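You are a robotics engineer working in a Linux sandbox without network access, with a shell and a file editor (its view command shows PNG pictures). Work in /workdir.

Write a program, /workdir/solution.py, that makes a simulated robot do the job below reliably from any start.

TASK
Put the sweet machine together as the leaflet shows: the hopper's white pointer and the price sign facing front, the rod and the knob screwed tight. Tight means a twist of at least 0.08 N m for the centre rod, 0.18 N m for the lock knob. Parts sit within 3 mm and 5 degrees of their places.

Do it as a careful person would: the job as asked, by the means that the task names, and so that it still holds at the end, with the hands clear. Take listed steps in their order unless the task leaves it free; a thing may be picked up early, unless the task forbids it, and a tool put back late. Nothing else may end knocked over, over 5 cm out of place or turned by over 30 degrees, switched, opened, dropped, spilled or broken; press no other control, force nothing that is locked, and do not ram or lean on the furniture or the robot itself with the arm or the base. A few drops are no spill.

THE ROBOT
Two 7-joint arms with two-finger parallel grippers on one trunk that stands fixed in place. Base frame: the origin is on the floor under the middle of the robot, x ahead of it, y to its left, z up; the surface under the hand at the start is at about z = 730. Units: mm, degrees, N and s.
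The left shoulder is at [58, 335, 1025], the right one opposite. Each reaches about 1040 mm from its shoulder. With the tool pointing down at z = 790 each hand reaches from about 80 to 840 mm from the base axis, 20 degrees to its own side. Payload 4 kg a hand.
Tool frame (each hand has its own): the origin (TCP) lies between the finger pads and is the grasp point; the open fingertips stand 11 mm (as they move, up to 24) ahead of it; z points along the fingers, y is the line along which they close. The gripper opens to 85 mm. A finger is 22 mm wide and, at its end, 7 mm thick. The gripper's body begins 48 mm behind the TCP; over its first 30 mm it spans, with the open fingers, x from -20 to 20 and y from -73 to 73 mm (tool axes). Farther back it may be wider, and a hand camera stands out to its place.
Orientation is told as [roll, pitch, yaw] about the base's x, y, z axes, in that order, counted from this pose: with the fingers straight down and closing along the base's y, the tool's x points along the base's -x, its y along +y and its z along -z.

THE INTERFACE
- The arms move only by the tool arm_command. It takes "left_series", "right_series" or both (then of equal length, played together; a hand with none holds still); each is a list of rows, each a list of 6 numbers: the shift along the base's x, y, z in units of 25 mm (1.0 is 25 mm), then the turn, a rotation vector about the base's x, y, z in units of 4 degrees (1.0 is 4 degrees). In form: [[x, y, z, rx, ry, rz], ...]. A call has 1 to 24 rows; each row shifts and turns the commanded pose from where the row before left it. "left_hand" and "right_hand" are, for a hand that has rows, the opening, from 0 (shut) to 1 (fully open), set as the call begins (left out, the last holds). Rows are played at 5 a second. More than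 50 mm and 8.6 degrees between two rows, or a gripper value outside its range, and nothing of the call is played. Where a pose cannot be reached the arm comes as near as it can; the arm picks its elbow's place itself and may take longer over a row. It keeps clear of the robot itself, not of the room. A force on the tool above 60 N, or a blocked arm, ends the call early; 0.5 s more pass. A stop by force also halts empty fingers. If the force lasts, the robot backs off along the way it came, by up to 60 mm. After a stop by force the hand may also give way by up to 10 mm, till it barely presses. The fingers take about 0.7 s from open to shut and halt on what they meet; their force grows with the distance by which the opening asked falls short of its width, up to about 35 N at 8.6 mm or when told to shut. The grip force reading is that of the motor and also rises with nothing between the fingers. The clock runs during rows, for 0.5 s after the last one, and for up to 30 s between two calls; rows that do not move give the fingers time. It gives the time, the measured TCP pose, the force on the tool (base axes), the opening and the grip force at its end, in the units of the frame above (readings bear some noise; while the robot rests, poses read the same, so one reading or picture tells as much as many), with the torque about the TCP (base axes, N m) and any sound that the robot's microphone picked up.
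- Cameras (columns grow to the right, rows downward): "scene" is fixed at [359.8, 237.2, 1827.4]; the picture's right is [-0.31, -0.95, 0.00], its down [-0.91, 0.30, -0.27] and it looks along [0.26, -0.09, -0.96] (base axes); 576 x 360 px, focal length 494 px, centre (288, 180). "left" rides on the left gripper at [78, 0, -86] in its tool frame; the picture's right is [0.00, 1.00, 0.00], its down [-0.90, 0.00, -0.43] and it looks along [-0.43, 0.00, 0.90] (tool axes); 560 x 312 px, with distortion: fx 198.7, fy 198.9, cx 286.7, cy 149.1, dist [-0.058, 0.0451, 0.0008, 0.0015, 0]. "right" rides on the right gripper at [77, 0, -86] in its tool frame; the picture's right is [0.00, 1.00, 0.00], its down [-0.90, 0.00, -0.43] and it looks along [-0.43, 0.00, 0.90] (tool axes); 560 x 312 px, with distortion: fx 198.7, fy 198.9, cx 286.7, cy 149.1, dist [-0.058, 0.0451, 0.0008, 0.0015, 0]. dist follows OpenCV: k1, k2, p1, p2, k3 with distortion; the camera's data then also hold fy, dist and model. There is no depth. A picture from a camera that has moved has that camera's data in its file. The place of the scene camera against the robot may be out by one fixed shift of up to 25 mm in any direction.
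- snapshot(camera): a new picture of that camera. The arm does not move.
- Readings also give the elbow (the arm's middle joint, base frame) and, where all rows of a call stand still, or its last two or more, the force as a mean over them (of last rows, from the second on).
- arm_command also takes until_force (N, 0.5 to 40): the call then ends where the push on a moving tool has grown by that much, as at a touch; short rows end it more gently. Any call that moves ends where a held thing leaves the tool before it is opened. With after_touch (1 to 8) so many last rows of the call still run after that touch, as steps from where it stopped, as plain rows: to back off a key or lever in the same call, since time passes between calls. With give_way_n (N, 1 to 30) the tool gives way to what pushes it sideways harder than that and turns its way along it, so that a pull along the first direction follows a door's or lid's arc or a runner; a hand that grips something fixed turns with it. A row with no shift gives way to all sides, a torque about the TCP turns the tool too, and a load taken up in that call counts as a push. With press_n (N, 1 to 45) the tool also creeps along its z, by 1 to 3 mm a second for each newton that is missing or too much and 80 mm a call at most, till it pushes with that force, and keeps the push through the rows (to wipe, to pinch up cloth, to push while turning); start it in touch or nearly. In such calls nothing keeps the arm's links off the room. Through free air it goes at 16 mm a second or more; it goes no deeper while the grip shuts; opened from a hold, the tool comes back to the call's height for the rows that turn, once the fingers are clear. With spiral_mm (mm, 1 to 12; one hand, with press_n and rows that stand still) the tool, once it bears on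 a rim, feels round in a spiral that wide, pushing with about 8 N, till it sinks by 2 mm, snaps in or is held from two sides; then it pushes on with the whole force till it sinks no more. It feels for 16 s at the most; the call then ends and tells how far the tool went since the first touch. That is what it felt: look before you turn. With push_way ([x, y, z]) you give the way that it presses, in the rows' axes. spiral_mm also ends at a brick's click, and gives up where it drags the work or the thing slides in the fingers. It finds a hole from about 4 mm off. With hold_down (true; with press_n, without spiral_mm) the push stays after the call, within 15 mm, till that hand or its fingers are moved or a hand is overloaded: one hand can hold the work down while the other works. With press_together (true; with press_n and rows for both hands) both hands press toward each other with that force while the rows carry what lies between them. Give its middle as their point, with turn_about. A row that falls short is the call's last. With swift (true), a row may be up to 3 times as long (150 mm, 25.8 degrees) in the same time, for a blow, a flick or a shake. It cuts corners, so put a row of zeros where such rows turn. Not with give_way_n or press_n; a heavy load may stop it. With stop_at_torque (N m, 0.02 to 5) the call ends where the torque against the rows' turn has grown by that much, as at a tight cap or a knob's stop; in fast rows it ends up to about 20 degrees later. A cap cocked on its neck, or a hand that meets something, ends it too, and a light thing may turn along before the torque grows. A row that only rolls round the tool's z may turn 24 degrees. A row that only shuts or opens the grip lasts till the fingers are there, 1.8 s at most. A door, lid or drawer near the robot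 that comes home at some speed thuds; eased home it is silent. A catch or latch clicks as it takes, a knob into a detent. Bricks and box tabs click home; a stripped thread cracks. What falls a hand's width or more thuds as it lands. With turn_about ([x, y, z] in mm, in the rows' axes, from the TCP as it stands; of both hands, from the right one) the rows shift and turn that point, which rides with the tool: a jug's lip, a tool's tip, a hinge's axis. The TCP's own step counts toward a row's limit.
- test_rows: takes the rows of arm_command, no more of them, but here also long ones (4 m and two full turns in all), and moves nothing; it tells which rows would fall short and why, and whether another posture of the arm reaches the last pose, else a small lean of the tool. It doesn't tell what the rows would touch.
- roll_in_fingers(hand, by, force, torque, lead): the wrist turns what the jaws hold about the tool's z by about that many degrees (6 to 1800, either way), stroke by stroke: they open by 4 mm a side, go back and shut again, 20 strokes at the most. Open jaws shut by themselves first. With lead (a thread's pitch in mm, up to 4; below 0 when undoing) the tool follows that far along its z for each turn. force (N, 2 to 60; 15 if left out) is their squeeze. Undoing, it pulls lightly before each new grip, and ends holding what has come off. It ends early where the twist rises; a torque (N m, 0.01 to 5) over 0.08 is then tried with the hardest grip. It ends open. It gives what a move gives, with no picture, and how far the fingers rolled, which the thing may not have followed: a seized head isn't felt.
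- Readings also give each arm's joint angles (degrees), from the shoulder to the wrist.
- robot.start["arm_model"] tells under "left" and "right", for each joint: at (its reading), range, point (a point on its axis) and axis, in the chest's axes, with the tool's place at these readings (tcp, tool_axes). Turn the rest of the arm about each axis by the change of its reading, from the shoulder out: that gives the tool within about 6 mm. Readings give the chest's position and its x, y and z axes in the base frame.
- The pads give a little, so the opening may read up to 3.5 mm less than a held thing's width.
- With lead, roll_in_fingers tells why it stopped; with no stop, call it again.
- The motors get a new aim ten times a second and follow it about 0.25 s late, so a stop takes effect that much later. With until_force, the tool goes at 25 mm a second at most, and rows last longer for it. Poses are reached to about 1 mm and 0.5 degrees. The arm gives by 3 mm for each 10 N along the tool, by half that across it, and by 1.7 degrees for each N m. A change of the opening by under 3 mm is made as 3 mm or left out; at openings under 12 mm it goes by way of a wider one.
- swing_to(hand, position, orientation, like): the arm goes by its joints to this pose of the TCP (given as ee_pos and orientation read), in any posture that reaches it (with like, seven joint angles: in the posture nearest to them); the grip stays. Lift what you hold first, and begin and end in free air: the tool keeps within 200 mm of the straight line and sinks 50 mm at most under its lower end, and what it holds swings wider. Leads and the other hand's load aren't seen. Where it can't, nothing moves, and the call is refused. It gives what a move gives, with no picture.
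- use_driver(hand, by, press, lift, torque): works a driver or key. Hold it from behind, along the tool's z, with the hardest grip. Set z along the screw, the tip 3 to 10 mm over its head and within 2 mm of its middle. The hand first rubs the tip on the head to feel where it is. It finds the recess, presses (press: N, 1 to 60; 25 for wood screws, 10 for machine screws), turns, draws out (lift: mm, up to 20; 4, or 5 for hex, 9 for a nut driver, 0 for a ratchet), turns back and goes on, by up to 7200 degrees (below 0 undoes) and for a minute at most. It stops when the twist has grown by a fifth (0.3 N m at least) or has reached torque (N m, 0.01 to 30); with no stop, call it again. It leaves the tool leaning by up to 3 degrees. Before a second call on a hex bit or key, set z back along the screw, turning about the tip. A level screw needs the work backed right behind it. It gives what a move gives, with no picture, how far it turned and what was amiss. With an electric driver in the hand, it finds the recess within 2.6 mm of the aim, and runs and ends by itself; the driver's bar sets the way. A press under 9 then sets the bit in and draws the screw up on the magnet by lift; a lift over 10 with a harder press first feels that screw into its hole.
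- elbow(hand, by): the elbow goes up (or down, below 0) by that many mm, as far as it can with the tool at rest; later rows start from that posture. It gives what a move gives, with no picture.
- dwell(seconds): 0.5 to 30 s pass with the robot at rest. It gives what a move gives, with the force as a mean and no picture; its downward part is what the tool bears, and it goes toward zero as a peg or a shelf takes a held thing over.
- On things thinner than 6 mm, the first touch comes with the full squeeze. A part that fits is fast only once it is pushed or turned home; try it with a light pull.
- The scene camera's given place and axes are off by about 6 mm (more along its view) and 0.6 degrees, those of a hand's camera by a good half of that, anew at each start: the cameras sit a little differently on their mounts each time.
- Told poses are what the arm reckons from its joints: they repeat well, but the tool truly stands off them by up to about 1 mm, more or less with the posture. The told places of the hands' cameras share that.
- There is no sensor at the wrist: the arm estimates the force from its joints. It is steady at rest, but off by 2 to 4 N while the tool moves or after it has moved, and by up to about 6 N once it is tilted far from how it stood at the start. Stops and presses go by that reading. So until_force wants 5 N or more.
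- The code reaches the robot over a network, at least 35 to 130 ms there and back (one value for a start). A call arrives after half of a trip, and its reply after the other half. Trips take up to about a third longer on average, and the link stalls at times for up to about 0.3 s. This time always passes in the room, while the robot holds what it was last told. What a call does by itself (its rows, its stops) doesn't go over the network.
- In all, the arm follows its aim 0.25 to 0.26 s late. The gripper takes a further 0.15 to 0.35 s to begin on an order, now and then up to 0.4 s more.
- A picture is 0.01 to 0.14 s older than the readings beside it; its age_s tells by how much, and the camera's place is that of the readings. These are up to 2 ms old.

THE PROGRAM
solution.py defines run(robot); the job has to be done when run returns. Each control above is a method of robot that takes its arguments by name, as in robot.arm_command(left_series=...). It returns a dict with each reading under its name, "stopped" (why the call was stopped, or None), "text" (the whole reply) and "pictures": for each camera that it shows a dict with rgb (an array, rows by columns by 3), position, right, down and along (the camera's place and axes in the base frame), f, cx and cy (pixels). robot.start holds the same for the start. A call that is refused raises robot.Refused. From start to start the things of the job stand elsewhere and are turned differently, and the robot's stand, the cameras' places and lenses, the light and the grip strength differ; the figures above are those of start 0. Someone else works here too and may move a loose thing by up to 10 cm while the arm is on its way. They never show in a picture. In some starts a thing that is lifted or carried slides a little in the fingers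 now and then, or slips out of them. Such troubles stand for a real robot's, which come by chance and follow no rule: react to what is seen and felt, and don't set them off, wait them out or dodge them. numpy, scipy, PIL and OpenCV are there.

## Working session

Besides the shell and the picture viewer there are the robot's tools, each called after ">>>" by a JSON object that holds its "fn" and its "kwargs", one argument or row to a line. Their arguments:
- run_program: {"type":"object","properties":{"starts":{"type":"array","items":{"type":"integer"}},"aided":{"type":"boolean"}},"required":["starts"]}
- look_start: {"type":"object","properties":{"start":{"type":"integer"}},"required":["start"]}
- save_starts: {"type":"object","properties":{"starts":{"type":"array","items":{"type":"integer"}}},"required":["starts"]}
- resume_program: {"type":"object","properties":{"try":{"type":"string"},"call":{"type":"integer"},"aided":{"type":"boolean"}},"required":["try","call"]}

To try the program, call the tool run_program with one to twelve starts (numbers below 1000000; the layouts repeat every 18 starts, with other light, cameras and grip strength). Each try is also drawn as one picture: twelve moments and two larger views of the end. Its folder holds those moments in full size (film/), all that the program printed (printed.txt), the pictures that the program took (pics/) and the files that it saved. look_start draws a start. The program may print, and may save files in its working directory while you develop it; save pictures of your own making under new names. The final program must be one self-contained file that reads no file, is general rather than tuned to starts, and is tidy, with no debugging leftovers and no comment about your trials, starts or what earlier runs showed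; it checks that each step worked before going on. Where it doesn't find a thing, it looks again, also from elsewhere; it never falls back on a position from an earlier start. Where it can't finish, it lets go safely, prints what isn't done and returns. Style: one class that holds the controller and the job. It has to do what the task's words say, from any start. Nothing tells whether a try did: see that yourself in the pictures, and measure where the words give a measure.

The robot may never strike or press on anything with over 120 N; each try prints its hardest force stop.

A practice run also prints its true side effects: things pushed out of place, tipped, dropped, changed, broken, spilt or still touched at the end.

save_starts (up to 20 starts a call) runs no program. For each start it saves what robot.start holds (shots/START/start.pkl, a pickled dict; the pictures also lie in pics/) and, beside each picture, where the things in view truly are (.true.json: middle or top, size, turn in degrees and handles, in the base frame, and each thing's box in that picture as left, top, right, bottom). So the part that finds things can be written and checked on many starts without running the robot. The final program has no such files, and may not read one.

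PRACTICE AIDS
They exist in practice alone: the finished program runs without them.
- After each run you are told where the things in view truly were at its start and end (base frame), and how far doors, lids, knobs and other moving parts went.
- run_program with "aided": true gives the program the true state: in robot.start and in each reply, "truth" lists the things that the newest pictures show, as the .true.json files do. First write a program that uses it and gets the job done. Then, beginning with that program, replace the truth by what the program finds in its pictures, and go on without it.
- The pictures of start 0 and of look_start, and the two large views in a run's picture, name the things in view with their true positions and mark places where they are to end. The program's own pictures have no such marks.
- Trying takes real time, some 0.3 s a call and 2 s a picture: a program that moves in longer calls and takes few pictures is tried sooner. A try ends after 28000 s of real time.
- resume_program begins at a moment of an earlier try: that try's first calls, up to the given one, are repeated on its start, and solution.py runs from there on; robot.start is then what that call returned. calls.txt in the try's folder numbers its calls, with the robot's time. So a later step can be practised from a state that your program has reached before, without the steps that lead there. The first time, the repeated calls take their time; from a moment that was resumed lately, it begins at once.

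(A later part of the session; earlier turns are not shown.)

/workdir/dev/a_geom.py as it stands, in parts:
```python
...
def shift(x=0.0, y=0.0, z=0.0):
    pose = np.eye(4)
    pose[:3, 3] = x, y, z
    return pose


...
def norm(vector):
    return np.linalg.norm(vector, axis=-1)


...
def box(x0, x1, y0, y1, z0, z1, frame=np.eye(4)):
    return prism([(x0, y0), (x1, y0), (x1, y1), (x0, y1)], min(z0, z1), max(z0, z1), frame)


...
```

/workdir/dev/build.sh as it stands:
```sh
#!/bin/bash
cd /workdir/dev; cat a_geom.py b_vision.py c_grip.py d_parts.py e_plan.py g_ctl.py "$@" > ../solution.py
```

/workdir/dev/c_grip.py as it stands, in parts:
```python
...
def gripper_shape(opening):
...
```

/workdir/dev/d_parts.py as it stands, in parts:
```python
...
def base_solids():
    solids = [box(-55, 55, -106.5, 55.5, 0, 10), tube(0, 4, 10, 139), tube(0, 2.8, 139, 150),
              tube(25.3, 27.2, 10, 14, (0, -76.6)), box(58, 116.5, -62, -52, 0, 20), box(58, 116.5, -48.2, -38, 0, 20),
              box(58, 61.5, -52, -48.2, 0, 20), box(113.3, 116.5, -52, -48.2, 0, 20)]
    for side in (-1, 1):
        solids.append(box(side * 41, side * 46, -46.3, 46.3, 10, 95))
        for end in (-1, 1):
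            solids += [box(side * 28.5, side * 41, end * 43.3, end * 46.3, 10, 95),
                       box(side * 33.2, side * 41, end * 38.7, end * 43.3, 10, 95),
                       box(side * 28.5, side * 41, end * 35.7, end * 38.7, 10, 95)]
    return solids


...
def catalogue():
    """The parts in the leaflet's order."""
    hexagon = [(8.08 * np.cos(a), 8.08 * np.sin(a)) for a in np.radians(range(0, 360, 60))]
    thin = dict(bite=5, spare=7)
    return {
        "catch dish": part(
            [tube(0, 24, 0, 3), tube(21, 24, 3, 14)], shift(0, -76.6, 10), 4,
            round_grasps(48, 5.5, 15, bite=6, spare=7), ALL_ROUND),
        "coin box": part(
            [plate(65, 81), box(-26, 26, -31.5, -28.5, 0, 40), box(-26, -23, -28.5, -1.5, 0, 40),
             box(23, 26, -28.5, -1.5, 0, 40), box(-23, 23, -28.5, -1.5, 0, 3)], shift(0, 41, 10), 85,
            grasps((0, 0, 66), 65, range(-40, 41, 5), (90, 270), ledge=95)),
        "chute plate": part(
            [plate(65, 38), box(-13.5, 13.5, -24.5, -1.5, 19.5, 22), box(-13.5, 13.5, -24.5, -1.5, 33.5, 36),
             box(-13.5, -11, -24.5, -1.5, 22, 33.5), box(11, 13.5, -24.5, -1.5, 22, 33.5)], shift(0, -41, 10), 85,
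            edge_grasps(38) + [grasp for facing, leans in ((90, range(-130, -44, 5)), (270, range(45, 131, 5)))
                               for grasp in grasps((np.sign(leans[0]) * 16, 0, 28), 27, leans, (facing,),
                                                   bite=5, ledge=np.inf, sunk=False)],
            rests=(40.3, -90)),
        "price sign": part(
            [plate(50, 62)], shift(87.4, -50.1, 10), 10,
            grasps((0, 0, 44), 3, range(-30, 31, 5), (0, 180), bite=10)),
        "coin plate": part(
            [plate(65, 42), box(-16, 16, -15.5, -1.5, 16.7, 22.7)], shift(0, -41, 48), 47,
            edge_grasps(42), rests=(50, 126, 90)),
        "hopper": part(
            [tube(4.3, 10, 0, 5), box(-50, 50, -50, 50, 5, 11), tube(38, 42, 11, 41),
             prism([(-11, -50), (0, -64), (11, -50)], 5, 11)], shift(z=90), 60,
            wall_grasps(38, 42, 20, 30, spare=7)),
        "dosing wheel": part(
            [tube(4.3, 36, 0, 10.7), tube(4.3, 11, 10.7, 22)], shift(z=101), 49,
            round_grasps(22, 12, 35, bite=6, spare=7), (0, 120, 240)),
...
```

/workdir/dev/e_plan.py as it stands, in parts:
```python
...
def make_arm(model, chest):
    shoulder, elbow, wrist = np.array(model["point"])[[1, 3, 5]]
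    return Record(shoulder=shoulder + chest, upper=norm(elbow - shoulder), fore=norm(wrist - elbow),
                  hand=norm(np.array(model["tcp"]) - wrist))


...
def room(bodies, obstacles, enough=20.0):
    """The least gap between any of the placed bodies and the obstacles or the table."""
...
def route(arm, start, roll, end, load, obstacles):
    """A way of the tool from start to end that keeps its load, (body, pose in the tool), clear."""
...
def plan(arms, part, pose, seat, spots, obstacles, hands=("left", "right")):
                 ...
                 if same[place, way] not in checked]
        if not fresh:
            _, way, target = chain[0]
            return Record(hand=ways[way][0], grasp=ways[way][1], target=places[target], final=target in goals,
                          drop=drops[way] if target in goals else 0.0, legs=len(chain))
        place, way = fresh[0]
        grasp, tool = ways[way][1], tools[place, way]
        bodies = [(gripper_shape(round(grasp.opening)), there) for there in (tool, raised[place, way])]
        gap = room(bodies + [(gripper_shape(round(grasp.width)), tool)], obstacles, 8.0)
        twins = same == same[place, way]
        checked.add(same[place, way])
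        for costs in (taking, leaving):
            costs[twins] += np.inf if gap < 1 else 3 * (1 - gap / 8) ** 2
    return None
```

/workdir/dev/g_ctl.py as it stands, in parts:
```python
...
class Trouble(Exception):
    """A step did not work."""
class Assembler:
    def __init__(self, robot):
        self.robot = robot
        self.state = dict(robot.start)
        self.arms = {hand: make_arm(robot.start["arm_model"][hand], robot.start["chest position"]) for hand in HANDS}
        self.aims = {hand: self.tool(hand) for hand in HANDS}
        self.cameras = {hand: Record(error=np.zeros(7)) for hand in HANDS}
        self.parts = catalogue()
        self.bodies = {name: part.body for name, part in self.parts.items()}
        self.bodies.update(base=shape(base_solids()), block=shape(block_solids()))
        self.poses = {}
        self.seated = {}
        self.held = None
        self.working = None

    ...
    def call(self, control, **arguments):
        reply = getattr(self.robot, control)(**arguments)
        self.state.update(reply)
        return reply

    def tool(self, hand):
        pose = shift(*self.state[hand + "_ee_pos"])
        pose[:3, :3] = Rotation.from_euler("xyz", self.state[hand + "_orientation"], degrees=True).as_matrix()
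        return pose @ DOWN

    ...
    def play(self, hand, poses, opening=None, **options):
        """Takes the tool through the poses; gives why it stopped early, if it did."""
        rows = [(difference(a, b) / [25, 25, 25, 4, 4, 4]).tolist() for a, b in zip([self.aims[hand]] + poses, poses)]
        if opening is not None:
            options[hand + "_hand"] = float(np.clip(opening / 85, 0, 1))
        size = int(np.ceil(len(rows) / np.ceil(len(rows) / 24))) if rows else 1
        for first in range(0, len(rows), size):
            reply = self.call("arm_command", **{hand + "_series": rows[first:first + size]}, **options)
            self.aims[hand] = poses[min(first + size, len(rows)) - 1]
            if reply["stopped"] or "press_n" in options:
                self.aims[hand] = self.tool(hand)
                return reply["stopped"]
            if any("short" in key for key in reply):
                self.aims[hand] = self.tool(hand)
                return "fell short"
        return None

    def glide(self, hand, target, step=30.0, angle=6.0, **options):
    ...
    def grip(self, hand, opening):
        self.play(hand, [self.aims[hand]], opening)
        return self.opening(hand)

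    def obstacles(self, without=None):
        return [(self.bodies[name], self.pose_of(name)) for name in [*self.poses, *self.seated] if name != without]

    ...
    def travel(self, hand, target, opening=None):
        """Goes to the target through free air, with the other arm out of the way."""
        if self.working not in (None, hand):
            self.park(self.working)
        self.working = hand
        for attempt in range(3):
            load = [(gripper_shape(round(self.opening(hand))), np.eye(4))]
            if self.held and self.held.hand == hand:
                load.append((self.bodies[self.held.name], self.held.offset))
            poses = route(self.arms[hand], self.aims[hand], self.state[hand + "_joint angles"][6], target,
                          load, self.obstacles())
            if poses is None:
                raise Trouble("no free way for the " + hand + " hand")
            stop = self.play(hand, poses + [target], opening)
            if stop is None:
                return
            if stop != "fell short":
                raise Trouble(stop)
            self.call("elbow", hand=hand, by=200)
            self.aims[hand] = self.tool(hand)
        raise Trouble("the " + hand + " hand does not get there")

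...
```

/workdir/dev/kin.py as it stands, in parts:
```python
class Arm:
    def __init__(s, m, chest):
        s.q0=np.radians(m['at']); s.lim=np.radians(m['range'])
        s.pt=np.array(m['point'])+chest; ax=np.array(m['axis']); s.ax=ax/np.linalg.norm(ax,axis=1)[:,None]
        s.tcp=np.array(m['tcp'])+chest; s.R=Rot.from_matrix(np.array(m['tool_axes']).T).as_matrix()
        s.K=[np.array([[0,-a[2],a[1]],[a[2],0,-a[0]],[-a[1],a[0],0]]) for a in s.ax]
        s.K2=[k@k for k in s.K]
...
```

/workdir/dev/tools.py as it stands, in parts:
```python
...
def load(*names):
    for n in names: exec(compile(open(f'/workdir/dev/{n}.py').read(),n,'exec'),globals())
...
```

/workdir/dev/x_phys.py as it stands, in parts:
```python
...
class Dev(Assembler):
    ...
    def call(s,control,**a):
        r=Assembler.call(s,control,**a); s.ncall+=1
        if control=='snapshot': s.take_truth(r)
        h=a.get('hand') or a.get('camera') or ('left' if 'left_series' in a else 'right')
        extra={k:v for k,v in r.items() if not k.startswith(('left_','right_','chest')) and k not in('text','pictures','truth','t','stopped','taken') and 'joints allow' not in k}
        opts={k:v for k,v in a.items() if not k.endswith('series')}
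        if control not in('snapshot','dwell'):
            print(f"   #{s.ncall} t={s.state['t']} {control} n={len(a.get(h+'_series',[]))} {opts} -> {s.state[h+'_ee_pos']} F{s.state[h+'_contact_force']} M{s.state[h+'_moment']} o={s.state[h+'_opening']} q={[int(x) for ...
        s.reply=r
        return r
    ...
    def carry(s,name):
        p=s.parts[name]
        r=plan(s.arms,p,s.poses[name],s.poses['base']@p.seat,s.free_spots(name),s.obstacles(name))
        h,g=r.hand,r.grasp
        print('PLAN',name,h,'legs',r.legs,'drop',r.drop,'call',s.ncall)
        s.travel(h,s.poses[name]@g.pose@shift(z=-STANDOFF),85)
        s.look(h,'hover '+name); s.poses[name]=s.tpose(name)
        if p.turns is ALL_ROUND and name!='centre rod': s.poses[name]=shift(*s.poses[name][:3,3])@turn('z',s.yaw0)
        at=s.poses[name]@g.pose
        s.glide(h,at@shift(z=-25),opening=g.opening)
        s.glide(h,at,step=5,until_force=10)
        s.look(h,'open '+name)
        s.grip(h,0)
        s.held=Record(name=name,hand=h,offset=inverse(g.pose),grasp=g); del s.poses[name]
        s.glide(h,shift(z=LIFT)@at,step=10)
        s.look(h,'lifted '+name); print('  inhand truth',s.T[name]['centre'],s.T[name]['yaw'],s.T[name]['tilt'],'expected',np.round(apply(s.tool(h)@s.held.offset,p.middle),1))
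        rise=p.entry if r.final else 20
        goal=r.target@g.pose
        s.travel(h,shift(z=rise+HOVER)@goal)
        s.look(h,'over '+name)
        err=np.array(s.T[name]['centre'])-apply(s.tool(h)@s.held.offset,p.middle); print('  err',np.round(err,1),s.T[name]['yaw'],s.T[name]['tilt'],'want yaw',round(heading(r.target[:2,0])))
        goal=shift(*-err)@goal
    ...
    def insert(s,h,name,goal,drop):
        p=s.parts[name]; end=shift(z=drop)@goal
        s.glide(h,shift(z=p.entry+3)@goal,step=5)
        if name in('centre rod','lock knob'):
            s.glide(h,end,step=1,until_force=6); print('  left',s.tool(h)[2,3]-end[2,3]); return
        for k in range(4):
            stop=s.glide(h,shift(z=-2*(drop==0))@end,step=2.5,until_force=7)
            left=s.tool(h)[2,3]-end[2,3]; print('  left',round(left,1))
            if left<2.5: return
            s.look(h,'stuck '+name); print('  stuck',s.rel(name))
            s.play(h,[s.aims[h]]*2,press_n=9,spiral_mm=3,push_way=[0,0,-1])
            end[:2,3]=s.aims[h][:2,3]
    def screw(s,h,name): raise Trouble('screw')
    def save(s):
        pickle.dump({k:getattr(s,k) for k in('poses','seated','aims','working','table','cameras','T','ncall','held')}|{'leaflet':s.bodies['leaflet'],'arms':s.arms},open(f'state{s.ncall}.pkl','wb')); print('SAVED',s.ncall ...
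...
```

>>> {"fn": "run_program", "kwargs": {
  "starts": [1],
  "aided": true
}}

```text
start 1: the program crashed; ended at 276 s after 169 calls; force stops 1, the hardest at 67 N; side effects: sm base is still touched; picture: runs/009_start1/film.png
truly, at the start (base frame, mm): sweet machine base middle [564.0, -105.0, 805.0], turned -91.0 degrees; coin box middle [432.0, -198.0, 770.0], turned -102.0 degrees; catch dish middle [356.0, -153.0, 737.0], turned 78.0 degrees; chute plate middle [343.0, -233.0, 739.0], turned 5.0 degrees; coin plate middle [403.0, -507.0, 739.0], turned 78.0 degrees; price sign middle [538.0, -448.0, 768.0], turned -107.0 degrees; hopper middle [654.0, 263.0, 750.0], turned 0.0 degrees; dosing wheel middle [448.0, -309.0, 741.0], turned -117.0 degrees; stirrer middle [408.0, -19.0, 738.0], turned -69.0 degrees; large ring middle [403.0, 296.0, 738.0], turned 179.0 degrees; globe middle [565.0, 98.0, 777.0], turned -139.0 degrees; small ring middle [406.0, 116.0, 737.0], turned 94.0 degrees; domed lid middle [595.0, -282.0, 743.0], turned -101.0 degrees; centre rod middle [589.0, -464.0, 789.0], turned -107.0 degrees; lock knob middle [422.0, -111.0, 740.0], turned -73.0 degrees; parts block middle [519.0, -442.0, 743.0], turned -107.0 degrees
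truly, at the end (base frame, mm): sweet machine base middle [583.0, -82.0, 805.0], turned -86.0 degrees; coin box middle [633.0, -48.0, 782.0], turned -86.0 degrees; catch dish middle [356.0, -153.0, 737.0], turned 78.0 degrees; chute plate middle [410.0, -61.0, 748.0], turned -143.0 degrees; coin plate middle [469.0, -24.0, 745.0], turned 140.0 degrees; price sign middle [508.0, -439.0, 768.0], turned -108.0 degrees; hopper middle [654.0, 263.0, 750.0], turned 0.0 degrees; dosing wheel middle [448.0, -309.0, 741.0], turned -117.0 degrees; stirrer middle [395.0, -5.0, 738.0], turned -87.0 degrees; large ring middle [403.0, 296.0, 738.0], turned 179.0 degrees; globe middle [565.0, 98.0, 777.0], turned -139.0 degrees; small ring middle [406.0, 116.0, 737.0], turned 94.0 degrees; domed lid middle [595.0, -282.0, 743.0], turned -101.0 degrees; centre rod middle [560.0, -455.0, 789.0], turned -107.0 degrees; lock knob middle [422.0, -111.0, 740.0], turned -73.0 degrees; leaflet middle [834.0, -140.0, 863.0], turned -101.0 degrees
> [505.4, 5.9, 921.1] F[1.2, -50.5, 3.6] M[2.67, 0.86, 1.65] o=64.7 q=[0, 41, -37, 87, -5, 47, 30]  
   #164 t=266.8 arm_command n=1 {'right_hand': 1.0} -> [510.5, 4.4, 915.4] F[-1.6, -0.5, -0.8] M[-0.09, -0.3, -0.03] o=85.3 q=[0, 42, -38, 87, -3, 46, 31] stopped in row 1 (right hand): the arm was blocked (hand on the other arm); the commanded pose is now the measured one {'heard': 'thud', 'stops so far': 1, 'stopped in row 1 (right hand)': 'the arm was blocked (hand on the other arm); the commanded pose is now the measured one'}
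   #165 t=268.9 arm_command n=4 {} -> [513.1, -19.4, 958.8] F[0.6, 0.3, -0.9] M[-0.05, 0.18, 0.07] o=85.3 q=[-3, 38, -39, 85, -4, 53, 32]  {'stops so far': 1}
  staged [468.0, -13.0, 746.0] 154.0 94 want [520.  255.  739.3] 165
SAVED 167
PLAN coin plate left legs 1 drop 23.5 call 167
   #168 t=273.7 arm_command n=15 {'right_hand': 1.0} -> [419.8, -521.4, 1060.1] F[0.3, 0.5, -1.3] M[-0.07, 0.1, -0.05] o=85.3 q=[-32, 14, -6, 87, 2, 78, -1]  {'stops so far': 1}
   #169 t=275.8 arm_command n=11 {'left_hand': 1.0} -> [529.3, -85.4, 813.3] F[0.0, -2.5, -1.2] M[-0.01, -0.02, -0.24] o=85.3 q=[2, 105, -124, 69, 88, 90, 167] stopped in row 8 (left hand): the force on the tool passed its limit at 67 N (the readings are from after the stop); the commanded pose is now the measured one {'stops so far': '2, the hardest at 67 N', 'stopped in row 8 (left hand)': 'the force on the tool passed its limit at 67 N (the readings are from after the stop); the commanded pose is now the measured one'}
Traceback (most recent call last):
  File "solution.py", line 923, in run
    d=Dev(robot); d.begin(); d.job(list(d.parts)[:9])
                             ~~~~~^^^^^^^^^^^^^^^^^^^
  File "solution.py", line 918, in job
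    s.save(); s.yaw0=heading(s.poses[name][:2,0]); s.carry(name)
                                                   ~~~~~~~^^^^^^
  File "solution.py", line 869, in carry
    s.travel(h,s.poses[name]@g.pose@shift(z=-STANDOFF),85)
    ~~~~~~~~^^^^^^^^^^^^^^^^^^^^^^^^^^^^^^^^^^^^^^^^^^^^^^
  File "solution.py", line 770, in travel
    raise Trouble(stop)
<run_path>.Trouble: stopped in row 8 (left hand): the force on the tool passed its limit at 67 N (the readings are from after the stop); the commanded pose is now the measured one
```

```bash
cd /workdir; cut -c1-330 runs/009_start1/printed.txt | sed "s/the commanded pose is now the measured one//g; s/arm_command/ac/" | head -120
```

```text
   #1 t=2.8 ac n=21 {'left_hand': 1.0} -> [470.4, 325.5, 1048.3] F[0.2, -1.8, -1.0] M[0.21, 0.05, -0.08] o=85.3 q=[-37, 65, -119, 88, 62, 117, 175]  {'left hand out of reach, approached as far as the arm can': 'row 8 (row 8: joint 6, 7 at its end (1 is at the shoulder); short by 5.0 mm and 2.0 degrees)'}
   #2 t=6.2 ac n=14 {'right_hand': 1.0} -> [460.5, -369.2, 1042.4] F[0.3, 0.9, -1.0] M[-0.15, -0.01, 0.11] o=85.3 q=[-25, 15, -25, 91, 6, 74, 67]  
   #3 t=9.4 ac n=13 {'right_hand': 1.0} -> [420.1, -520.3, 1060.9] F[-0.1, 1.4, 0.7] M[-0.21, -0.05, 0.13] o=85.3 q=[-30, 13, -2, 87, 0, 78, 0]  
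   #4 t=10.1 ac n=13 {} -> [469.9, 319.5, 1047.3] F[-0.9, -0.8, -1.9] M[0.07, 0.01, -0.08] o=85.3 q=[-37, 65, -119, 88, 62, 117, 175]  {'left hand out of reach, approached as far as the arm can': 'row 1 (row 1: joint 6, 7 at its end (1 is at the shoulder); short by 22.0 mm and 6.0 degrees)'}
   #5 t=10.9 ac n=12 {} -> [469.4, 314.2, 1045.2] F[-0.6, -0.5, -0.8] M[0.01, -0.05, -0.04] o=85.3 q=[-36, 65, -119, 88, 63, 117, 175]  {'left hand out of reach, approached as far as the arm can': 'row 1 (row 1: joint 6, 7 at its end (1 is at the shoulder); short by 22.0 mm and 6.0 degrees)'}
   #8 t=12.8 ac n=18 {} -> [469.5, 314.3, 1045.0] F[-0.6, -0.4, -0.9] M[-0.01, -0.05, -0.04] o=85.3 q=[-36, 65, -119, 88, 63, 117, 175]  {'left hand out of reach, approached as far as the arm can': 'row 1 (row 1: joint 6, 7 at its end (1 is at the shoulder); short by 2.0 mm and 8.0 degrees)'}
   #9 t=13.6 ac n=17 {} -> [468.9, 313.7, 1044.1] F[-1.3, -0.4, 0.1] M[0.02, -0.15, -0.04] o=85.3 q=[-36, 65, -120, 89, 63, 117, 175]  {'left hand out of reach, approached as far as the arm can': 'row 1 (row 1: joint 6, 7 at its end (1 is at the shoulder); short by 2.0 mm and 8.0 degrees)'}
   #12 t=15.5 ac n=18 {} -> [467.6, 312.8, 1044.3] F[-1.3, -0.4, -1.1] M[-0.07, -0.15, -0.05] o=85.3 q=[-36, 65, -120, 89, 63, 117, 175]  {'left hand out of reach, approached as far as the arm can': 'row 1 (row 1: joint 6, 7 at its end (1 is at the shoulder); short by 1.0 mm and 8.0 degrees)'}
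   #13 t=16.2 ac n=17 {} -> [467.2, 312.0, 1042.9] F[-2.2, 0.1, -1.1] M[-0.08, -0.3, -0.06] o=85.3 q=[-36, 65, -120, 89, 63, 117, 175]  {'left hand out of reach, approached as far as the arm can': 'row 1 (row 1: joint 6, 7 at its end (1 is at the shoulder); short by 1.0 mm and 8.0 degrees)'}
   #16 t=20.5 ac n=13 {} -> [459.6, 374.3, 1034.6] F[-0.3, -0.6, 0.9] M[-0.06, -0.05, -0.03] o=85.3 q=[-73, 65, -115, 102, 49, 79, 111]  
   #19 t=23.7 ac n=17 {'left_hand': 1.0} -> [414.4, 594.6, 1088.9] F[1.0, -2.0, -0.8] M[0.08, 0.08, -0.1] o=85.3 q=[-76, 67, -121, 68, 55, 117, 175]  {'left hand out of reach, approached as far as the arm can': 'row 7 (row 7: joint 6, 7 at its end (1 is at the shoulder); short by 28.0 mm and 5.0 degrees)'}
   #20 t=27.0 ac n=13 {} -> [565.4, -97.5, 933.1] F[0.1, -1.4, -0.7] M[0.2, 0.03, 0.07] o=85.3 q=[24, 38, 0, 72, 0, 69, -115]  
   #23 t=31.3 ac n=13 {} -> [568.4, -94.1, 932.3] F[-1.2, -1.7, 0.9] M[0.29, -0.11, 0.13] o=85.3 q=[13, 41, -22, 70, 15, 71, -35]  
   #26 t=35.6 ac n=13 {} -> [565.6, -90.4, 932.9] F[-0.7, -0.1, 0.4] M[0.09, -0.21, 0.15] o=85.3 q=[3, 46, -44, 70, 32, 75, 42]  
   #29 t=39.9 ac n=13 {} -> [507.4, -93.7, 922.2] F[0.5, -0.9, 0.6] M[0.12, 0.23, 0.21] o=85.3 q=[-4, 37, -60, 103, 60, 56, 97]  
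SAVED 31
PLAN catch dish left legs 1 drop 0 call 31
   #32 t=45.3 ac n=14 {'right_hand': 1.0} -> [461.6, -323.6, 997.6] F[1.7, 1.4, -0.4] M[-0.16, 0.16, 0.14] o=85.3 q=[-42, 16, -54, 105, 17, 57, 50]  
   #33 t=48.4 ac n=13 {'right_hand': 1.0} -> [421.5, -520.5, 1062.0] F[0.9, 3.2, -0.8] M[-0.43, 0.08, 0.11] o=85.3 q=[-50, 16, -30, 86, 8, 79, -7]  
   #34 t=52.9 ac n=19 {'left_hand': 1.0} -> [349.3, -78.8, 865.7] F[-1.0, 0.5, 0.6] M[-0.2, -0.1, -0.1] o=85.3 q=[20, 42, -58, 110, 70, 47, 34]  
   #37 t=55.5 ac n=2 {'left_hand': 0.7294117647058823} -> [349.2, -79.2, 810.6] F[-0.5, -1.3, -0.7] M[0.01, -0.16, 0.11] o=62.3 q=[25, 47, -51, 113, 81, 43, 24]  
   #38 t=57.1 ac n=5 {'until_force': 10} -> [349.6, -79.3, 785.3] F[0.9, -1.3, -1.2] M[-0.03, -0.04, 0.08] o=62.3 q=[26, 50, -49, 114, 86, 41, 20]  
   #41 t=59.6 ac n=1 {'left_hand': 0.0} -> [349.8, -79.4, 785.8] F[0.9, -1.2, -1.1] M[-0.04, -0.04, 0.08] o=0.0 q=[26, 49, -49, 114, 86, 41, 20]  
   #42 t=61.0 ac n=4 {} -> [349.9, -78.8, 825.9] F[-0.7, -0.4, -1.0] M[-0.05, -0.11, -0.06] o=0.0 q=[23, 46, -53, 112, 78, 44, 27]  
  inhand truth [356.0, -153.0, 737.0] 78.0 0 expected [355.1 -83.2 806.7]
   #45 t=65.7 ac n=14 {} -> [436.1, -34.8, 908.6] F[1.3, -1.8, -1.6] M[0.01, 0.15, -0.16] o=0.0 q=[-3, 69, -90, 84, 55, 77, 157]  
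   #46 t=67.5 ac n=13 {} -> [459.3, -22.9, 908.8] F[-2.2, 0.4, -0.1] M[-0.14, -0.3, -0.01] o=0.0 q=[9, 92, -129, 71, 85, 117, 175]  {'left hand out of reach, approached as far as the arm can': 'row 4 (row 4: joint 6, 7 at its end (1 is at the shoulder); short by 9.0 mm and 8.0 degrees)'}
  err [ -97.7 -126.4 -153.3] 78.0 0 want yaw -76
   #49 t=69.8 ac n=22 {} -> [462.5, -17.0, 915.7] F[-0.3, -0.9, -2.2] M[-0.06, -0.02, -0.14] o=0.0 q=[8, 91, -129, 70, 84, 117, 175]  {'left hand out of reach, approached as far as the arm can': 'row 3 (row 3: joint 6, 7 at its end (1 is at the shoulder); short by 6.0 mm and 0.0 degrees)'}
   #50 t=71.0 ac n=22 {} -> [464.9, -11.1, 922.1] F[-0.1, -1.8, -1.0] M[0.18, -0.02, -0.13] o=0.0 q=[7, 91, -129, 71, 84, 118, 175]  {'left hand out of reach, approached as far as the arm can': 'row 3 (row 3: joint 6, 7 at its end (1 is at the shoulder); short by 6.0 mm and 0.0 degrees)'}
   #51 t=72.3 ac n=4 {'until_force': 7} -> [464.6, -11.3, 913.1] F[2.0, -3.5, -1.7] M[0.23, 0.38, -0.26] o=0.0 q=[7, 92, -128, 72, 84, 117, 175]  
  left -7.2
  before release catch dish: off [  82.4 -156.   -10. ] yaw 169 tilt 0
   #54 t=75.0 ac n=1 {'left_hand': 0.7294117647058823} -> [464.6, -11.3, 913.6] F[2.0, -3.5, -1.5] M[0.25, 0.38, -0.26] o=62.3 q=[7, 91, -128, 72, 84, 117, 175]  
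   #55 t=76.2 ac n=3 {} -> [464.7, -11.3, 949.0] F[0.6, -0.9, -2.7] M[-0.09, 0.06, -0.14] o=62.3 q=[7, 87, -127, 68, 80, 117, 175]  
  RESULT catch dish: off [  82.4 -156.   -10. ] yaw 169 tilt 0 base [564.0, -105.0, 805.0] -91.0
SAVED 57
PLAN coin box right legs 1 drop 20.5 call 57
   #58 t=78.8 ac n=17 {'left_hand': 1.0} -> [463.1, -10.4, 948.5] F[-0.2, 0.2, -1.9] M[-0.14, -0.18, -0.08] o=85.3 q=[7, 87, -127, 69, 80, 117, 175]  {'left hand out of reach, approached as far as the arm can': 'row 1 (row 1: joint 6, 7 at its end (1 is at the shoulder); short by 15.0 mm and 7.0 degrees)'}
   #59 t=79.5 ac n=16 {'left_hand': 1.0} -> [462.6, -9.1, 948.4] F[0.6, -0.8, -0.5] M[0.05, -0.11, -0.08] o=85.3 q=[7, 87, -127, 69, 80, 117, 175]  {'left hand out of reach, approached as far as the arm can': 'row 1 (row 1: joint 6, 7 at its end (1 is at the shoulder); short by 15.0 mm and 7.0 degrees)'}
   #60 t=82.3 ac n=11 {'right_hand': 1.0} -> [455.6, -203.0, 896.4] F[0.4, -0.9, -0.4] M[0.11, 0.06, 0.11] o=85.3 q=[-7, 31, -34, 100, 17, 58, -45]  
   #63 t=84.4 ac n=2 {'right_hand': 1.0} -> [451.3, -202.3, 841.1] F[0.5, 0.7, 0.9] M[-0.12, -0.02, 0.02] o=85.3 q=[-6, 36, -33, 104, 21, 49, -48]  
   #64 t=85.9 ac n=5 {'until_force': 10} -> [448.5, -201.9, 816.2] F[0.6, 0.4, 1.7] M[-0.03, 0.19, 0.09] o=85.3 q=[-4, 38, -31, 106, 22, 45, -50]  
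   #67 t=88.7 ac n=1 {'right_hand': 0.0} -> [448.7, -201.7, 817.0] F[0.6, 0.4, 1.6] M[-0.03, 0.19, 0.09] o=64.7 q=[-4, 38, -31, 106, 22, 45, -50]  
   #68 t=90.1 ac n=4 {} -> [449.0, -202.0, 857.4] F[0.7, 1.5, -0.8] M[-0.07, 0.07, 0.1] o=64.7 q=[-6, 34, -33, 104, 19, 51, -47]  
  inhand truth [432.0, -198.0, 810.0] -102.0 0 expected [ 433.6 -198.6  812.6]
   #71 t=95.0 ac n=15 {} -> [633.3, -76.0, 921.4] F[0.0, -0.6, -0.1] M[0.15, 0.03, 0.14] o=64.7 q=[12, 57, -34, 43, 25, 89, -36]  
  err [-1.3  0.3 -2.4] -91.0 0 want yaw -91
   #74 t=96.9 ac n=1 {} -> [634.2, -76.4, 917.3] F[0.6, -0.5, 0.0] M[0.1, 0.08, 0.19] o=64.7 q=[12, 57, -34, 43, 25, 88, -36]  
   #75 t=100.3 ac n=14 {'until_force': 7} -> [634.1, -76.3, 882.2] F[-0.2, 0.3, 1.4] M[-0.08, -0.04, 0.07] o=64.7 q=[11, 59, -34, 47, 26, 83, -36]  
   #76 t=103.4 ac n=13 {'until_force': 7} -> [634.1, -76.7, 849.6] F[-1.1, -0.2, 0.6] M[-0.02, -0.23, 0.03] o=64.7 q=[11, 60, -33, 50, 26, 79, -37]  
  left 1.9
  before release coin box: off [ 0.8  1.  22.5] yaw 0 tilt 0
   #79 t=105.7 ac n=1 {'right_hand': 1.0} -> [634.1, -76.6, 849.9] F[-0.9, -0.3, 1.1] M[-0.02, -0.23, 0.04] o=85.3 q=[11, 60, -33, 50, 26, 79, -37]  
   #80 t=107.3 ac n=5 {} -> [634.2, -76.5, 924.2] F[0.4, -1.3, 0.3] M[0.21, -0.05, 0.06] o=85.3 q=[12, 57, -33, 42, 24, 89, -35]  
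  RESULT coin box: off [0.8 1.  1.5] yaw 0 tilt 0 base [564.0, -105.0, 805.0] -91.0
SAVED 82
PLAN chute plate right legs 1 drop 65.5 call 82
   #83 t=112.5 ac n=17 {'right_hand': 1.0} -> [346.9, -274.5, 836.4] F[-0.4, -0.9, 0.4] M[-0.01, -0.18, 0.01] o=85.3 q=[-41, 31, -33, 129, -18, 32, -57]  
   #86 t=114.6 ac n=2 {'right_hand': 1.0} -> [345.6, -248.7, 788.2] F[-1.0, -1.0, 0.8] M[-0.23, -0.22, 0.07] o=85.3 q=[-36, 40, -32, 132, -20, 19, -56]  
   #87 t=116.4 ac n=6 {'until_force': 10} -> [343.7, -237.1, 765.4] F[-0.2, 0.6, 1.4] M[-0.32, -0.14, 0.06] o=85.3 q=[-33, 45, -32, 133, -20, 13, -56]  
   #90 t=119.1 ac n=1 {'right_hand': 0.0} -> [344.5, -237.5, 765.9] F[0.1, 0.6, 1.4] M[-0.35, -0.14, 0.1] o=64.7 q=[-33, 44, -32, 133, -20, 14, -56]  
   #91 t=120.5 ac n=4 {} -> [343.9, -237.5, 805.5] F[-0.1, 0.2, -1.3] M[-0.1, -0.01, -0.15] o=64.7 q=[-34, 37, -33, 132, -22, 22, -58]  
  inhand truth [343.0, -233.0, 779.0] 5.0 38 expected [ 343.7 -234.7  780.5]
   #94 t=126.6 ac n=21 {} -> [447.8, -155.5, 931.9] F[-0.8, 0.8, -1.2] M[-0.09, -0.07, 0.0] o=64.7 q=[-24, 37, -59, 98, 19, 59, 8]  
   #95 t=131.2 ac n=20 {} -> [552.9, -71.0, 893.6] F[-0.8, 1.2, 26.3] M[0.73, 1.03, -0.05] o=64.7 q=[-1, 67, -76, 61, 53, 94, 121]  
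  err [-0.2 -0.  -6.5] -91.0 2 want yaw -91
   #98 t=133.1 ac n=1 {} -> [552.9, -70.9, 893.8] F[-0.6, 1.2, 26.8] M[0.76, 1.07, -0.04] o=64.7 q=[-1, 67, -76, 61, 53, 94, 121]  
   #99 t=135.4 ac n=9 {'until_force': 7} -> [552.9, -71.1, 870.5] F[1.7, 0.0, 28.9] M[0.85, 1.21, 0.08] o=64.7 q=[-1, 69, -75, 62, 53, 91, 121]  
  left 18.0
  stuck chute plate: off [-4.8  1.4 84. ] yaw 0 tilt 2
   #102 t=153.5 ac n=2 {'press_n': 9, 'spiral_mm': 3, 'push_way': [0, 0, -1]} -> [554.0, -69.7, 912.2] F[0.2, -0.3, 6.9] M[0.31, 0.29, -0.26] o=64.7 q=[1, 65, -73, 58, 51, 96, 126]  {'the right tool went since the first touch': [0.8, 1.3, 41.7]}
   #103 t=155.0 ac n=24 {'until_force': 7} -> [554.4, -70.6, 909.5] F[0.0, -0.4, 2.7] M[0.25, 0.14, -0.11] o=64.7 q=[0, 64, -73, 58, 51, 95, 125] stopped in row 5 (right hand): the force on the tool changed by as much as was asked (hand on the other arm); the commanded pose now lies on the row's line, as far along as th
  left 57.0
  stuck chute plate: off [ -2.8   1.4 122. ] yaw 2 tilt 2
   #106 t=173.5 ac n=2 {'press_n': 9, 'spiral_mm': 3, 'push_way': [0, 0, -1]} -> [552.1, -69.9, 905.3] F[2.7, 0.3, 7.0] M[0.22, 0.79, 0.05] o=64.7 q=[1, 64, -71, 58, 48, 94, 126]  {'the right tool went since the first touch': [-1.6, 0.9, -2.7]}
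   #107 t=175.1 ac n=22 {'until_force': 7} -> [552.4, -69.3, 901.6] F[0.7, 0.3, -1.4] M[-0.12, 0.15, 0.06] o=64.7 q=[0, 64, -70, 58, 48, 94, 125] stopped in row 5 (right hand): the force on the tool changed by as much as was asked (hand on the other arm); the commanded pose now lies on the row's line, as far along as th
  left 49.1
  stuck chute plate: off [ -4.8   0.4 115. ] yaw 2 tilt 2
   #110 t=181.5 ac n=2 {'press_n': 9, 'spiral_mm': 3, 'push_way': [0, 0, -1]} -> [551.7, -66.9, 892.3] F[0.1, -0.3, 0.9] M[0.03, 0.17, 0.15] o=64.7 q=[0, 66, -71, 57, 46, 94, 127] stopped in row 2 (right hand): it sank and bears again, or is held from two sides;  {'the right too
   #111 t=183.0 ac n=16 {'until_force': 7} -> [552.7, -67.9, 889.8] F[1.5, -0.4, 0.5] M[0.12, 0.34, 0.14] o=64.7 q=[0, 66, -70, 57, 46, 93, 127] stopped in row 5 (right hand): the force on the tool changed by as much as was asked (hand on the other arm); the commanded pose now lies on the row's line, as far along as the
  left 37.3
  stuck chute plate: off [ -7.8  -0.7 104. ] yaw 1 tilt 3
   #114 t=201.5 ac n=2 {'press_n': 9, 'spiral_mm': 3, 'push_way': [0, 0, -1]} -> [553.2, -67.6, 886.7] F[0.7, -2.3, 8.1] M[0.49, 0.42, 0.02] o=64.7 q=[0, 66, -69, 58, 45, 92, 127]  {'the right tool went since the first touch': [1.0, -0.3, -1.6]}
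  before release chute plate: off [ -8.8   0.3 100. ] yaw 1 tilt 3
   #117 t=204.6 ac n=1 {'right_hand': 1.0} -> [552.9, -66.6, 889.1] F[-0.5, -0.8, -0.7] M[0.09, 0.02, 0.01] o=85.3 q=[0, 65, -69, 58, 45, 92, 127]  
   #118 t=205.8 ac n=3 {} -> [552.2, -67.2, 917.5] F[-0.1, 0.4, -1.7] M[-0.08, 0.07, -0.05] o=85.3 q=[1, 63, -69, 56, 44, 95, 128]  
  RESULT chute plate: off [ -10.6 -127.7  -11. ] yaw -52 tilt 174 base [564.0, -105.0, 805.0] -91.0
SAVED 120
PLAN price sign right legs 1 drop 0 call 120
   #121 t=211.2 ac n=18 {'right_hand': 1.0} -> [540.0, -440.0, 881.5] F[0.8, -0.2, -0.2] M[0.13, 0.13, 0.24] o=85.3 q=[-36, 43, -46, 88, 38, 66, 53]  
   #124 t=214.0 ac n=2 {'right_hand': 0.27058823529411763} -> [540.4, -444.9, 829.5] F[2.3, 0.5, 5.8] M[-0.1, -0.17, 0.17] o=46.7 q=[-35, 47, -42, 92, 42, 59, 50]  
   #125 t=215.3 ac n=5 {'until_force': 10} -> [541.3, -445.2, 826.7] F[1.4, 0.0, 5.2] M[-0.08, -0.21, 0.14] o=42.3 q=[-34, 47, -42, 92, 42, 58, 50] stopped in row 4 (right hand): the force on the tool changed by as much as was asked; the commanded pose now lies on the row's line, as far along as the tool got {'stopped i
   #128 t=222.0 ac n=1 {'right_hand': 0.0} -> [540.6, -445.2, 827.3] F[2.5, 0.0, 5.0] M[-0.1, -0.14, 0.17] o=40.3 q=[-34, 47, -42, 91, 42, 59, 50]  
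   #129 t=223.4 ac n=2 {} -> [535.5, -446.5, 843.8] F[0.4, 1.0, -0.4] M[-0.17, 0.09, 0.2] o=26.4 q=[-36, 46, -43, 91, 40, 60, 52]  
  inhand truth [508.0, -439.0, 768.0] -108.0 3 expected [ 534.6 -447.2  805.6]
   #132 t=227.7 ac n=12 {} -> [535.2, -159.3, 826.1] F[0.4, 1.2, -0.2] M[-0.12, 0.16, 0.14] o=0.0 q=[-2, 50, -44, 87, 42, 62, 35]  
  err [ -26.8 -278.4  -20.3] -108.0 3 want yaw -91
   #135 t=232.3 ac n=19 {} -> [542.8, -98.4, 829.1] F[-2.4, -16.0, 2.9] M[0.52, 0.27, 0.02] o=0.0 q=[5, 53, -44, 79, 41, 67, 31]  {'right hand out of reach, approached as far as the arm can': 'row 15 (row 15: the arm would meet the other arm; short by 5.0 mm and 0.0 degrees)'}
   #136 t=233.1 ac n=19 {} -> [542.8, -98.4, 829.1] F[-2.4, -15.9, 2.9] M[0.51, 0.25, 0.03] o=0.0 q=[5, 53, -44, 79, 41, 67, 32]  {'right hand out of reach, approached as far as the arm can': 'row 1 (row 1: the arm would meet the other arm; short by 5.0 mm and 0.0 degrees)'}
   #137 t=233.9 ac n=18 {} -> [542.8, -98.4, 829.1] F[-2.3, -15.8, 2.7] M[0.5, 0.27, 0.03] o=0.0 q=[5, 53, -44, 79, 41, 67, 32]  {'right hand out of reach, approached as far as the arm can': 'row 1 (row 1: the arm would meet the other arm; short by 5.0 mm and 0.0 degrees)'}
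   #138 t=235.7 ac n=6 {'until_force': 7} -> [542.8, -98.3, 829.2] F[0.0, -2.4, 0.1] M[0.33, 0.22, 0.03] o=0.0 q=[11, 49, -29, 79, 29, 62, 40] stopped in row 3 (right hand): the force on the tool changed by as much as was asked; the commanded pose now lies on the row's line, as far along as the tool got {'stopped in row
  left -0.3
  before release price sign: off [278.3 -25.6  -3. ] yaw -17 tilt 3
   #141 t=238.0 ac n=1 {'right_hand': 0.27058823529411763} -> [537.1, -98.9, 827.6] F[-10.6, -3.0, 1.1] M[0.29, -0.03, 0.13] o=22.3 q=[11, 49, -30, 80, 29, 62, 40]  
   #142 t=239.2 ac n=3 {} -> [541.5, -102.2, 855.9] F[-0.9, -2.5, -14.5] M[-0.9, 0.01, 0.24] o=22.9 q=[12, 47, -29, 77, 28, 67, 40]  
  RESULT price sign: off [278.3 -25.6  -3. ] yaw -17 tilt 3 base [572.0, -74.0, 805.0] -93.0
SAVED 144
PLAN coin plate right legs 2 drop 0.0 call 144
   #145 t=244.8 ac n=18 {'right_hand': 1.0} -> [467.4, -521.2, 814.6] F[-0.7, 0.0, -0.4] M[0.07, 0.03, 0.0] o=85.3 q=[-22, 64, -2, 56, 8, 100, 6]  
   #148 t=246.9 ac n=2 {'right_hand': 1.0} -> [432.1, -513.8, 773.2] F[-0.7, -1.3, 1.7] M[0.12, -0.37, 0.03] o=85.3 q=[-23, 63, -2, 67, 8, 90, 5]  
   #149 t=248.4 ac n=5 {'until_force': 10} -> [416.8, -510.1, 754.7] F[-0.5, -1.4, 4.1] M[0.08, -0.32, -0.16] o=85.3 q=[-23, 63, -2, 71, 8, 85, 5]  
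   #152 t=251.4 ac n=1 {'right_hand': 0.0} -> [416.0, -509.6, 753.8] F[-1.2, -0.6, 1.8] M[0.06, -0.34, -0.16] o=65.2 q=[-23, 63, -2, 71, 8, 85, 5]  
   #153 t=252.8 ac n=4 {} -> [416.2, -509.7, 794.2] F[0.1, -0.2, -3.0] M[0.07, 0.17, -0.12] o=65.2 q=[-23, 59, -2, 71, 8, 89, 5]  
  inhand truth [403.0, -507.0, 778.0] 78.0 126 expected [ 403.9 -507.1  778.3]
   #156 t=258.4 ac n=15 {} -> [472.6, -96.3, 929.5] F[-0.9, 0.3, -0.6] M[-0.12, -0.24, -0.1] o=65.2 q=[-4, 36, -28, 88, -9, 63, 20]  
   #157 t=259.8 ac n=14 {} -> [505.0, 5.0, 922.5] F[-1.5, -51.5, 2.4] M[2.99, 0.35, 1.64] o=65.2 q=[0, 41, -37, 87, -4, 48, 30]  {'right hand out of reach, approached as far as the arm can': 'row 4 (row 4: the arm would meet the other arm; short by 13.0 mm and 2.0 degrees)'}
  err [-1.1  0.1 -1.6] 149.0 64 want yaw 165
   #160 t=261.6 ac n=3 {} -> [505.4, 5.5, 921.4] F[-1.6, -50.3, 3.3] M[2.74, 0.12, 1.48] o=64.7 q=[0, 41, -37, 87, -4, 48, 30]  {'right hand out of reach, approached as far as the arm can': 'row 1 (row 1: the arm would meet the other arm; short by 5.0 mm and 0.0 degrees)'}
   #161 t=263.8 ac n=8 {'until_force': 6} -> [505.4, 5.9, 921.1] F[1.2, -50.5, 3.6] M[2.67, 0.86, 1.65] o=64.7 q=[0, 41, -37, 87, -5, 47, 30]  
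```

View /workdir/runs/009_start1/film.png

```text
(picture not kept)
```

```bash
cd /workdir; python - <<'E'
import pickle
s=pickle.load(open('shots/1/start.pkl','rb')); print(s['arm_model']['right']['axis'][6],s['arm_model']['right']['tool_axes'][2],s['arm_model']['left']['axis'][6])
s=open('/workdir/dev/e_plan.py').read()
s=s.replace('''hand=norm(np.array(model["tcp"]) - wrist))''','''hand=norm(np.array(model["tcp"]) - wrist),
                  roll_sign=-np.sign(np.dot(model["axis"][6], model["tool_axes"][2])))''')
s=s.replace('''        gap = room(bodies + [(gripper_shape(round(grasp.width)), tool)], obstacles, 8.0)''','''        bodies += [(gripper_shape(round(grasp.width)), tool), (gripper_shape(85), drawn_back[place, way]),
                   (gripper_shape(round(grasp.opening)), tool @ shift(z=-30))]
        gap = room(bodies, obstacles, 8.0)''')
open('/workdir/dev/e_plan.py','w').write(s)
s=open('/workdir/dev/g_ctl.py').read()
s=s.replace('if any("short" in key for key in reply):','if any("out of reach" in key for key in reply):')
s=s.replace('''            poses = route(self.arms[hand], self.aims[hand], self.state[hand + "_joint angles"][6], target,
                          load, self.obstacles())''','''            roll = self.state[hand + "_joint angles"][6] * self.arms[hand].roll_sign
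            poses = route(self.arms[hand], self.aims[hand], roll, target, load, self.obstacles())''')
s=s.replace('''            if stop is None:
                return
            if stop != "fell short":
                raise Trouble(stop)
            self.call("elbow", hand=hand, by=200)
            self.aims[hand] = self.tool(hand)
''','''            if stop not in (None, "fell short"):
                raise Trouble(stop)
            if stop or abs(self.state[hand + "_joint angles"][2]) > 40:
                self.call("elbow", hand=hand, by=200)
            if stop is None:
                return
            self.aims[hand] = self.tool(hand)
''')
open('/workdir/dev/g_ctl.py','w').write(s)
s=open('/workdir/dev/x_phys.py').read()
s=s.replace("        s.glide(h,at@shift(z=-25),opening=g.opening)\n","        s.grip(h,g.opening); s.glide(h,at@shift(z=-25))\n")
s=s.replace("        s.grip(h,0)\n","        if abs(s.grip(h,0)-g.width)>4: raise Trouble('grip')\n")
s=s.replace("            end[:2,3]=s.aims[h][:2,3]\n","            end[:2,3]=s.aims[h][:2,3]\n        raise Trouble('stuck')\n")
s=s.replace("{r['stopped'] or ''} {extra or ''}","{(r['stopped'] or '')[:90]} {({k:v for k,v in extra.items() if not k.startswith('stop')}) or ''}")
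open('/workdir/dev/x_phys.py','w').write(s)
s=open('/workdir/dev/d_parts.py').read()
s=s.replace("box(-55, 55, -106.5, 55.5, 0, 10)","box(-55, 55, -106.5, 55.5, 0, 11.5)")
s=s.replace("shift(0, -76.6, 10)","shift(0, -76.6, 11.5)").replace("shift(0, 41, 10), 85","shift(0, 41, 11.5), 83.5").replace("shift(0, -41, 10), 85","shift(0, -41, 11.5), 83.5").replace("shift(0, -41, 48), 47","shift(0, -41, 49.5), 45.5")
open('/workdir/dev/d_parts.py','w').write(s)
E
dev/build.sh x_phys.py; python -c "import solution"
```

```text
[-0.0002, -0.0003, 1.0] [0.0002, 0.0003, -1.0] [-0.0008, -0.0002, -1.0]
```

>>> {"fn": "run_program", "kwargs": {
  "starts": [1],
  "aided": true
}}

```text
start 1: the program ran to its end; ended at 448 s after 297 calls; force stops 0; side effects: none; picture: runs/010_start1/film.png
truly, at the start (base frame, mm): sweet machine base middle [564.0, -105.0, 805.0], turned -91.0 degrees; coin box middle [432.0, -198.0, 770.0], turned -102.0 degrees; catch dish middle [356.0, -153.0, 737.0], turned 78.0 degrees; chute plate middle [343.0, -233.0, 739.0], turned 5.0 degrees; coin plate middle [403.0, -507.0, 739.0], turned 78.0 degrees; price sign middle [538.0, -448.0, 768.0], turned -107.0 degrees; hopper middle [654.0, 263.0, 750.0], turned 0.0 degrees; dosing wheel middle [448.0, -309.0, 741.0], turned -117.0 degrees; stirrer middle [408.0, -19.0, 738.0], turned -69.0 degrees; large ring middle [403.0, 296.0, 738.0], turned 179.0 degrees; globe middle [565.0, 98.0, 777.0], turned -139.0 degrees; small ring middle [406.0, 116.0, 737.0], turned 94.0 degrees; domed lid middle [595.0, -282.0, 743.0], turned -101.0 degrees; centre rod middle [589.0, -464.0, 789.0], turned -107.0 degrees; lock knob middle [422.0, -111.0, 740.0], turned -73.0 degrees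; parts block middle [519.0, -442.0, 743.0], turned -107.0 degrees
truly, at the end (base frame, mm): sweet machine base middle [564.0, -105.0, 805.0], turned -91.0 degrees; coin box middle [617.0, -77.0, 782.0], turned -91.0 degrees; catch dish middle [514.0, -74.0, 749.0], turned -76.0 degrees; chute plate middle [538.0, -74.0, 761.0], turned -91.0 degrees; coin plate middle [543.0, -74.0, 801.0], turned -91.0 degrees; price sign middle [538.0, -162.0, 769.0], turned -91.0 degrees; hopper middle [583.0, -75.0, 839.0], turned -91.0 degrees; dosing wheel middle [590.0, -75.0, 842.0], turned -90.0 degrees; stirrer middle [590.0, -75.0, 861.0], turned -91.0 degrees; large ring middle [591.0, -75.0, 839.0], turned -91.0 degrees; globe middle [565.0, 98.0, 777.0], turned -139.0 degrees; small ring middle [406.0, 116.0, 737.0], turned 94.0 degrees; domed lid middle [595.0, -282.0, 743.0], turned -101.0 degrees; centre rod middle [589.0, -464.0, 789.0], turned -107.0 degrees; lock knob middle [422.0, -111.0, 740.0], turned -73.0 degrees; leaflet middle [834.0, -140.0, 863.0], turned -101.0 degrees
, 56]  
  left 0.2
  before release stirrer: off [ 0.3 -0.   0. ] yaw 0 tilt 0
   #271 t=415.7 arm_command n=1 {'right_hand': 0.4235294117647059} -> [590.5, -74.4, 882.9] F[0.0, 0.3, 0.7] M[-0.06, 0.01, 0.08] o=36.0 q=[19, 46, -12, 67, 10, 66, 56]  
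   #272 t=417.0 arm_command n=3 {} -> [590.4, -74.4, 917.0] F[-0.1, -0.1, -2.2] M[0.07, -0.08, 0.06] o=36.0 q=[19, 44, -13, 64, 9, 71, 57]  
  RESULT stirrer: off [ 0.3 -0.   0. ] yaw 0 tilt 0 base [564.0, -105.0, 805.0] -91.0
SAVED 274
PLAN large ring right legs 1 drop 22.5 call 274
   #275 t=423.8 arm_command n=21 {'right_hand': 1.0} -> [379.5, 256.7, 842.7] F[-1.4, -1.2, -0.1] M[0.23, -0.3, 0.08] o=85.3 q=[65, 60, 12, 45, -11, 75, -87]  
   #278 t=426.3 arm_command n=1 {'right_hand': 0.26352941176470585} -> [379.5, 256.7, 843.1] F[-1.4, -1.2, -0.1] M[0.24, -0.28, 0.09] o=22.9 q=[65, 60, 12, 45, -11, 75, -87]  
   #279 t=427.4 arm_command n=2 {} -> [379.2, 257.2, 788.3] F[-0.2, -1.4, 1.3] M[0.26, -0.08, 0.13] o=22.9 q=[65, 63, 12, 48, -11, 69, -86]  
   #280 t=428.9 arm_command n=5 {'until_force': 10} -> [379.2, 256.7, 762.9] F[0.1, 0.2, 2.0] M[-0.02, 0.01, 0.07] o=22.9 q=[65, 65, 11, 49, -11, 66, -86]  
   #283 t=431.2 arm_command n=1 {'right_hand': 0.0} -> [379.3, 256.7, 762.9] F[0.2, 0.2, 2.0] M[-0.04, 0.01, 0.06] o=8.1 q=[65, 65, 11, 49, -11, 66, -86]  
   #284 t=432.6 arm_command n=4 {} -> [378.8, 256.4, 803.4] F[0.2, 0.2, -2.4] M[-0.1, -0.05, 0.12] o=8.1 q=[65, 62, 12, 47, -11, 70, -86]  
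  inhand truth [403.0, 296.0, 778.0] 179.0 0 expected [402.3 295.8 777.4]
   #287 t=438.4 arm_command n=20 {} -> [629.2, -99.0, 922.4] F[-0.9, 0.2, 0.5] M[-0.12, -0.25, 0.28] o=8.1 q=[20, 47, -4, 56, 3, 75, 35]  
  err [-0.   1.1  1. ] -92.0 0 want yaw -91
   #290 t=440.5 arm_command n=2 {} -> [628.7, -100.0, 914.3] F[-1.2, 0.5, 1.1] M[-0.19, -0.26, 0.26] o=8.1 q=[20, 47, -4, 57, 3, 74, 35]  
   #291 t=443.5 arm_command n=12 {'until_force': 7} -> [629.2, -99.8, 884.8] F[-0.5, -1.4, 0.5] M[0.12, -0.27, 0.18] o=8.1 q=[20, 49, -4, 60, 3, 70, 34]  
  left -1.2
  before release large ring: off [ 0.3 -0.  21. ] yaw -1 tilt 0
   #294 t=445.8 arm_command n=1 {'right_hand': 0.26352941176470585} -> [629.5, -99.7, 885.5] F[-0.5, -1.4, 1.3] M[0.13, -0.24, 0.17] o=22.0 q=[20, 49, -4, 60, 3, 70, 34]  
   #295 t=447.0 arm_command n=3 {} -> [628.9, -99.6, 921.3] F[-0.5, -0.9, -2.4] M[0.12, -0.15, 0.1] o=22.0 q=[20, 47, -4, 57, 3, 75, 35]  
  RESULT large ring: off [0.3 1.  0. ] yaw 0 tilt 0 base [564.0, -105.0, 805.0] -91.0
SAVED 297
```

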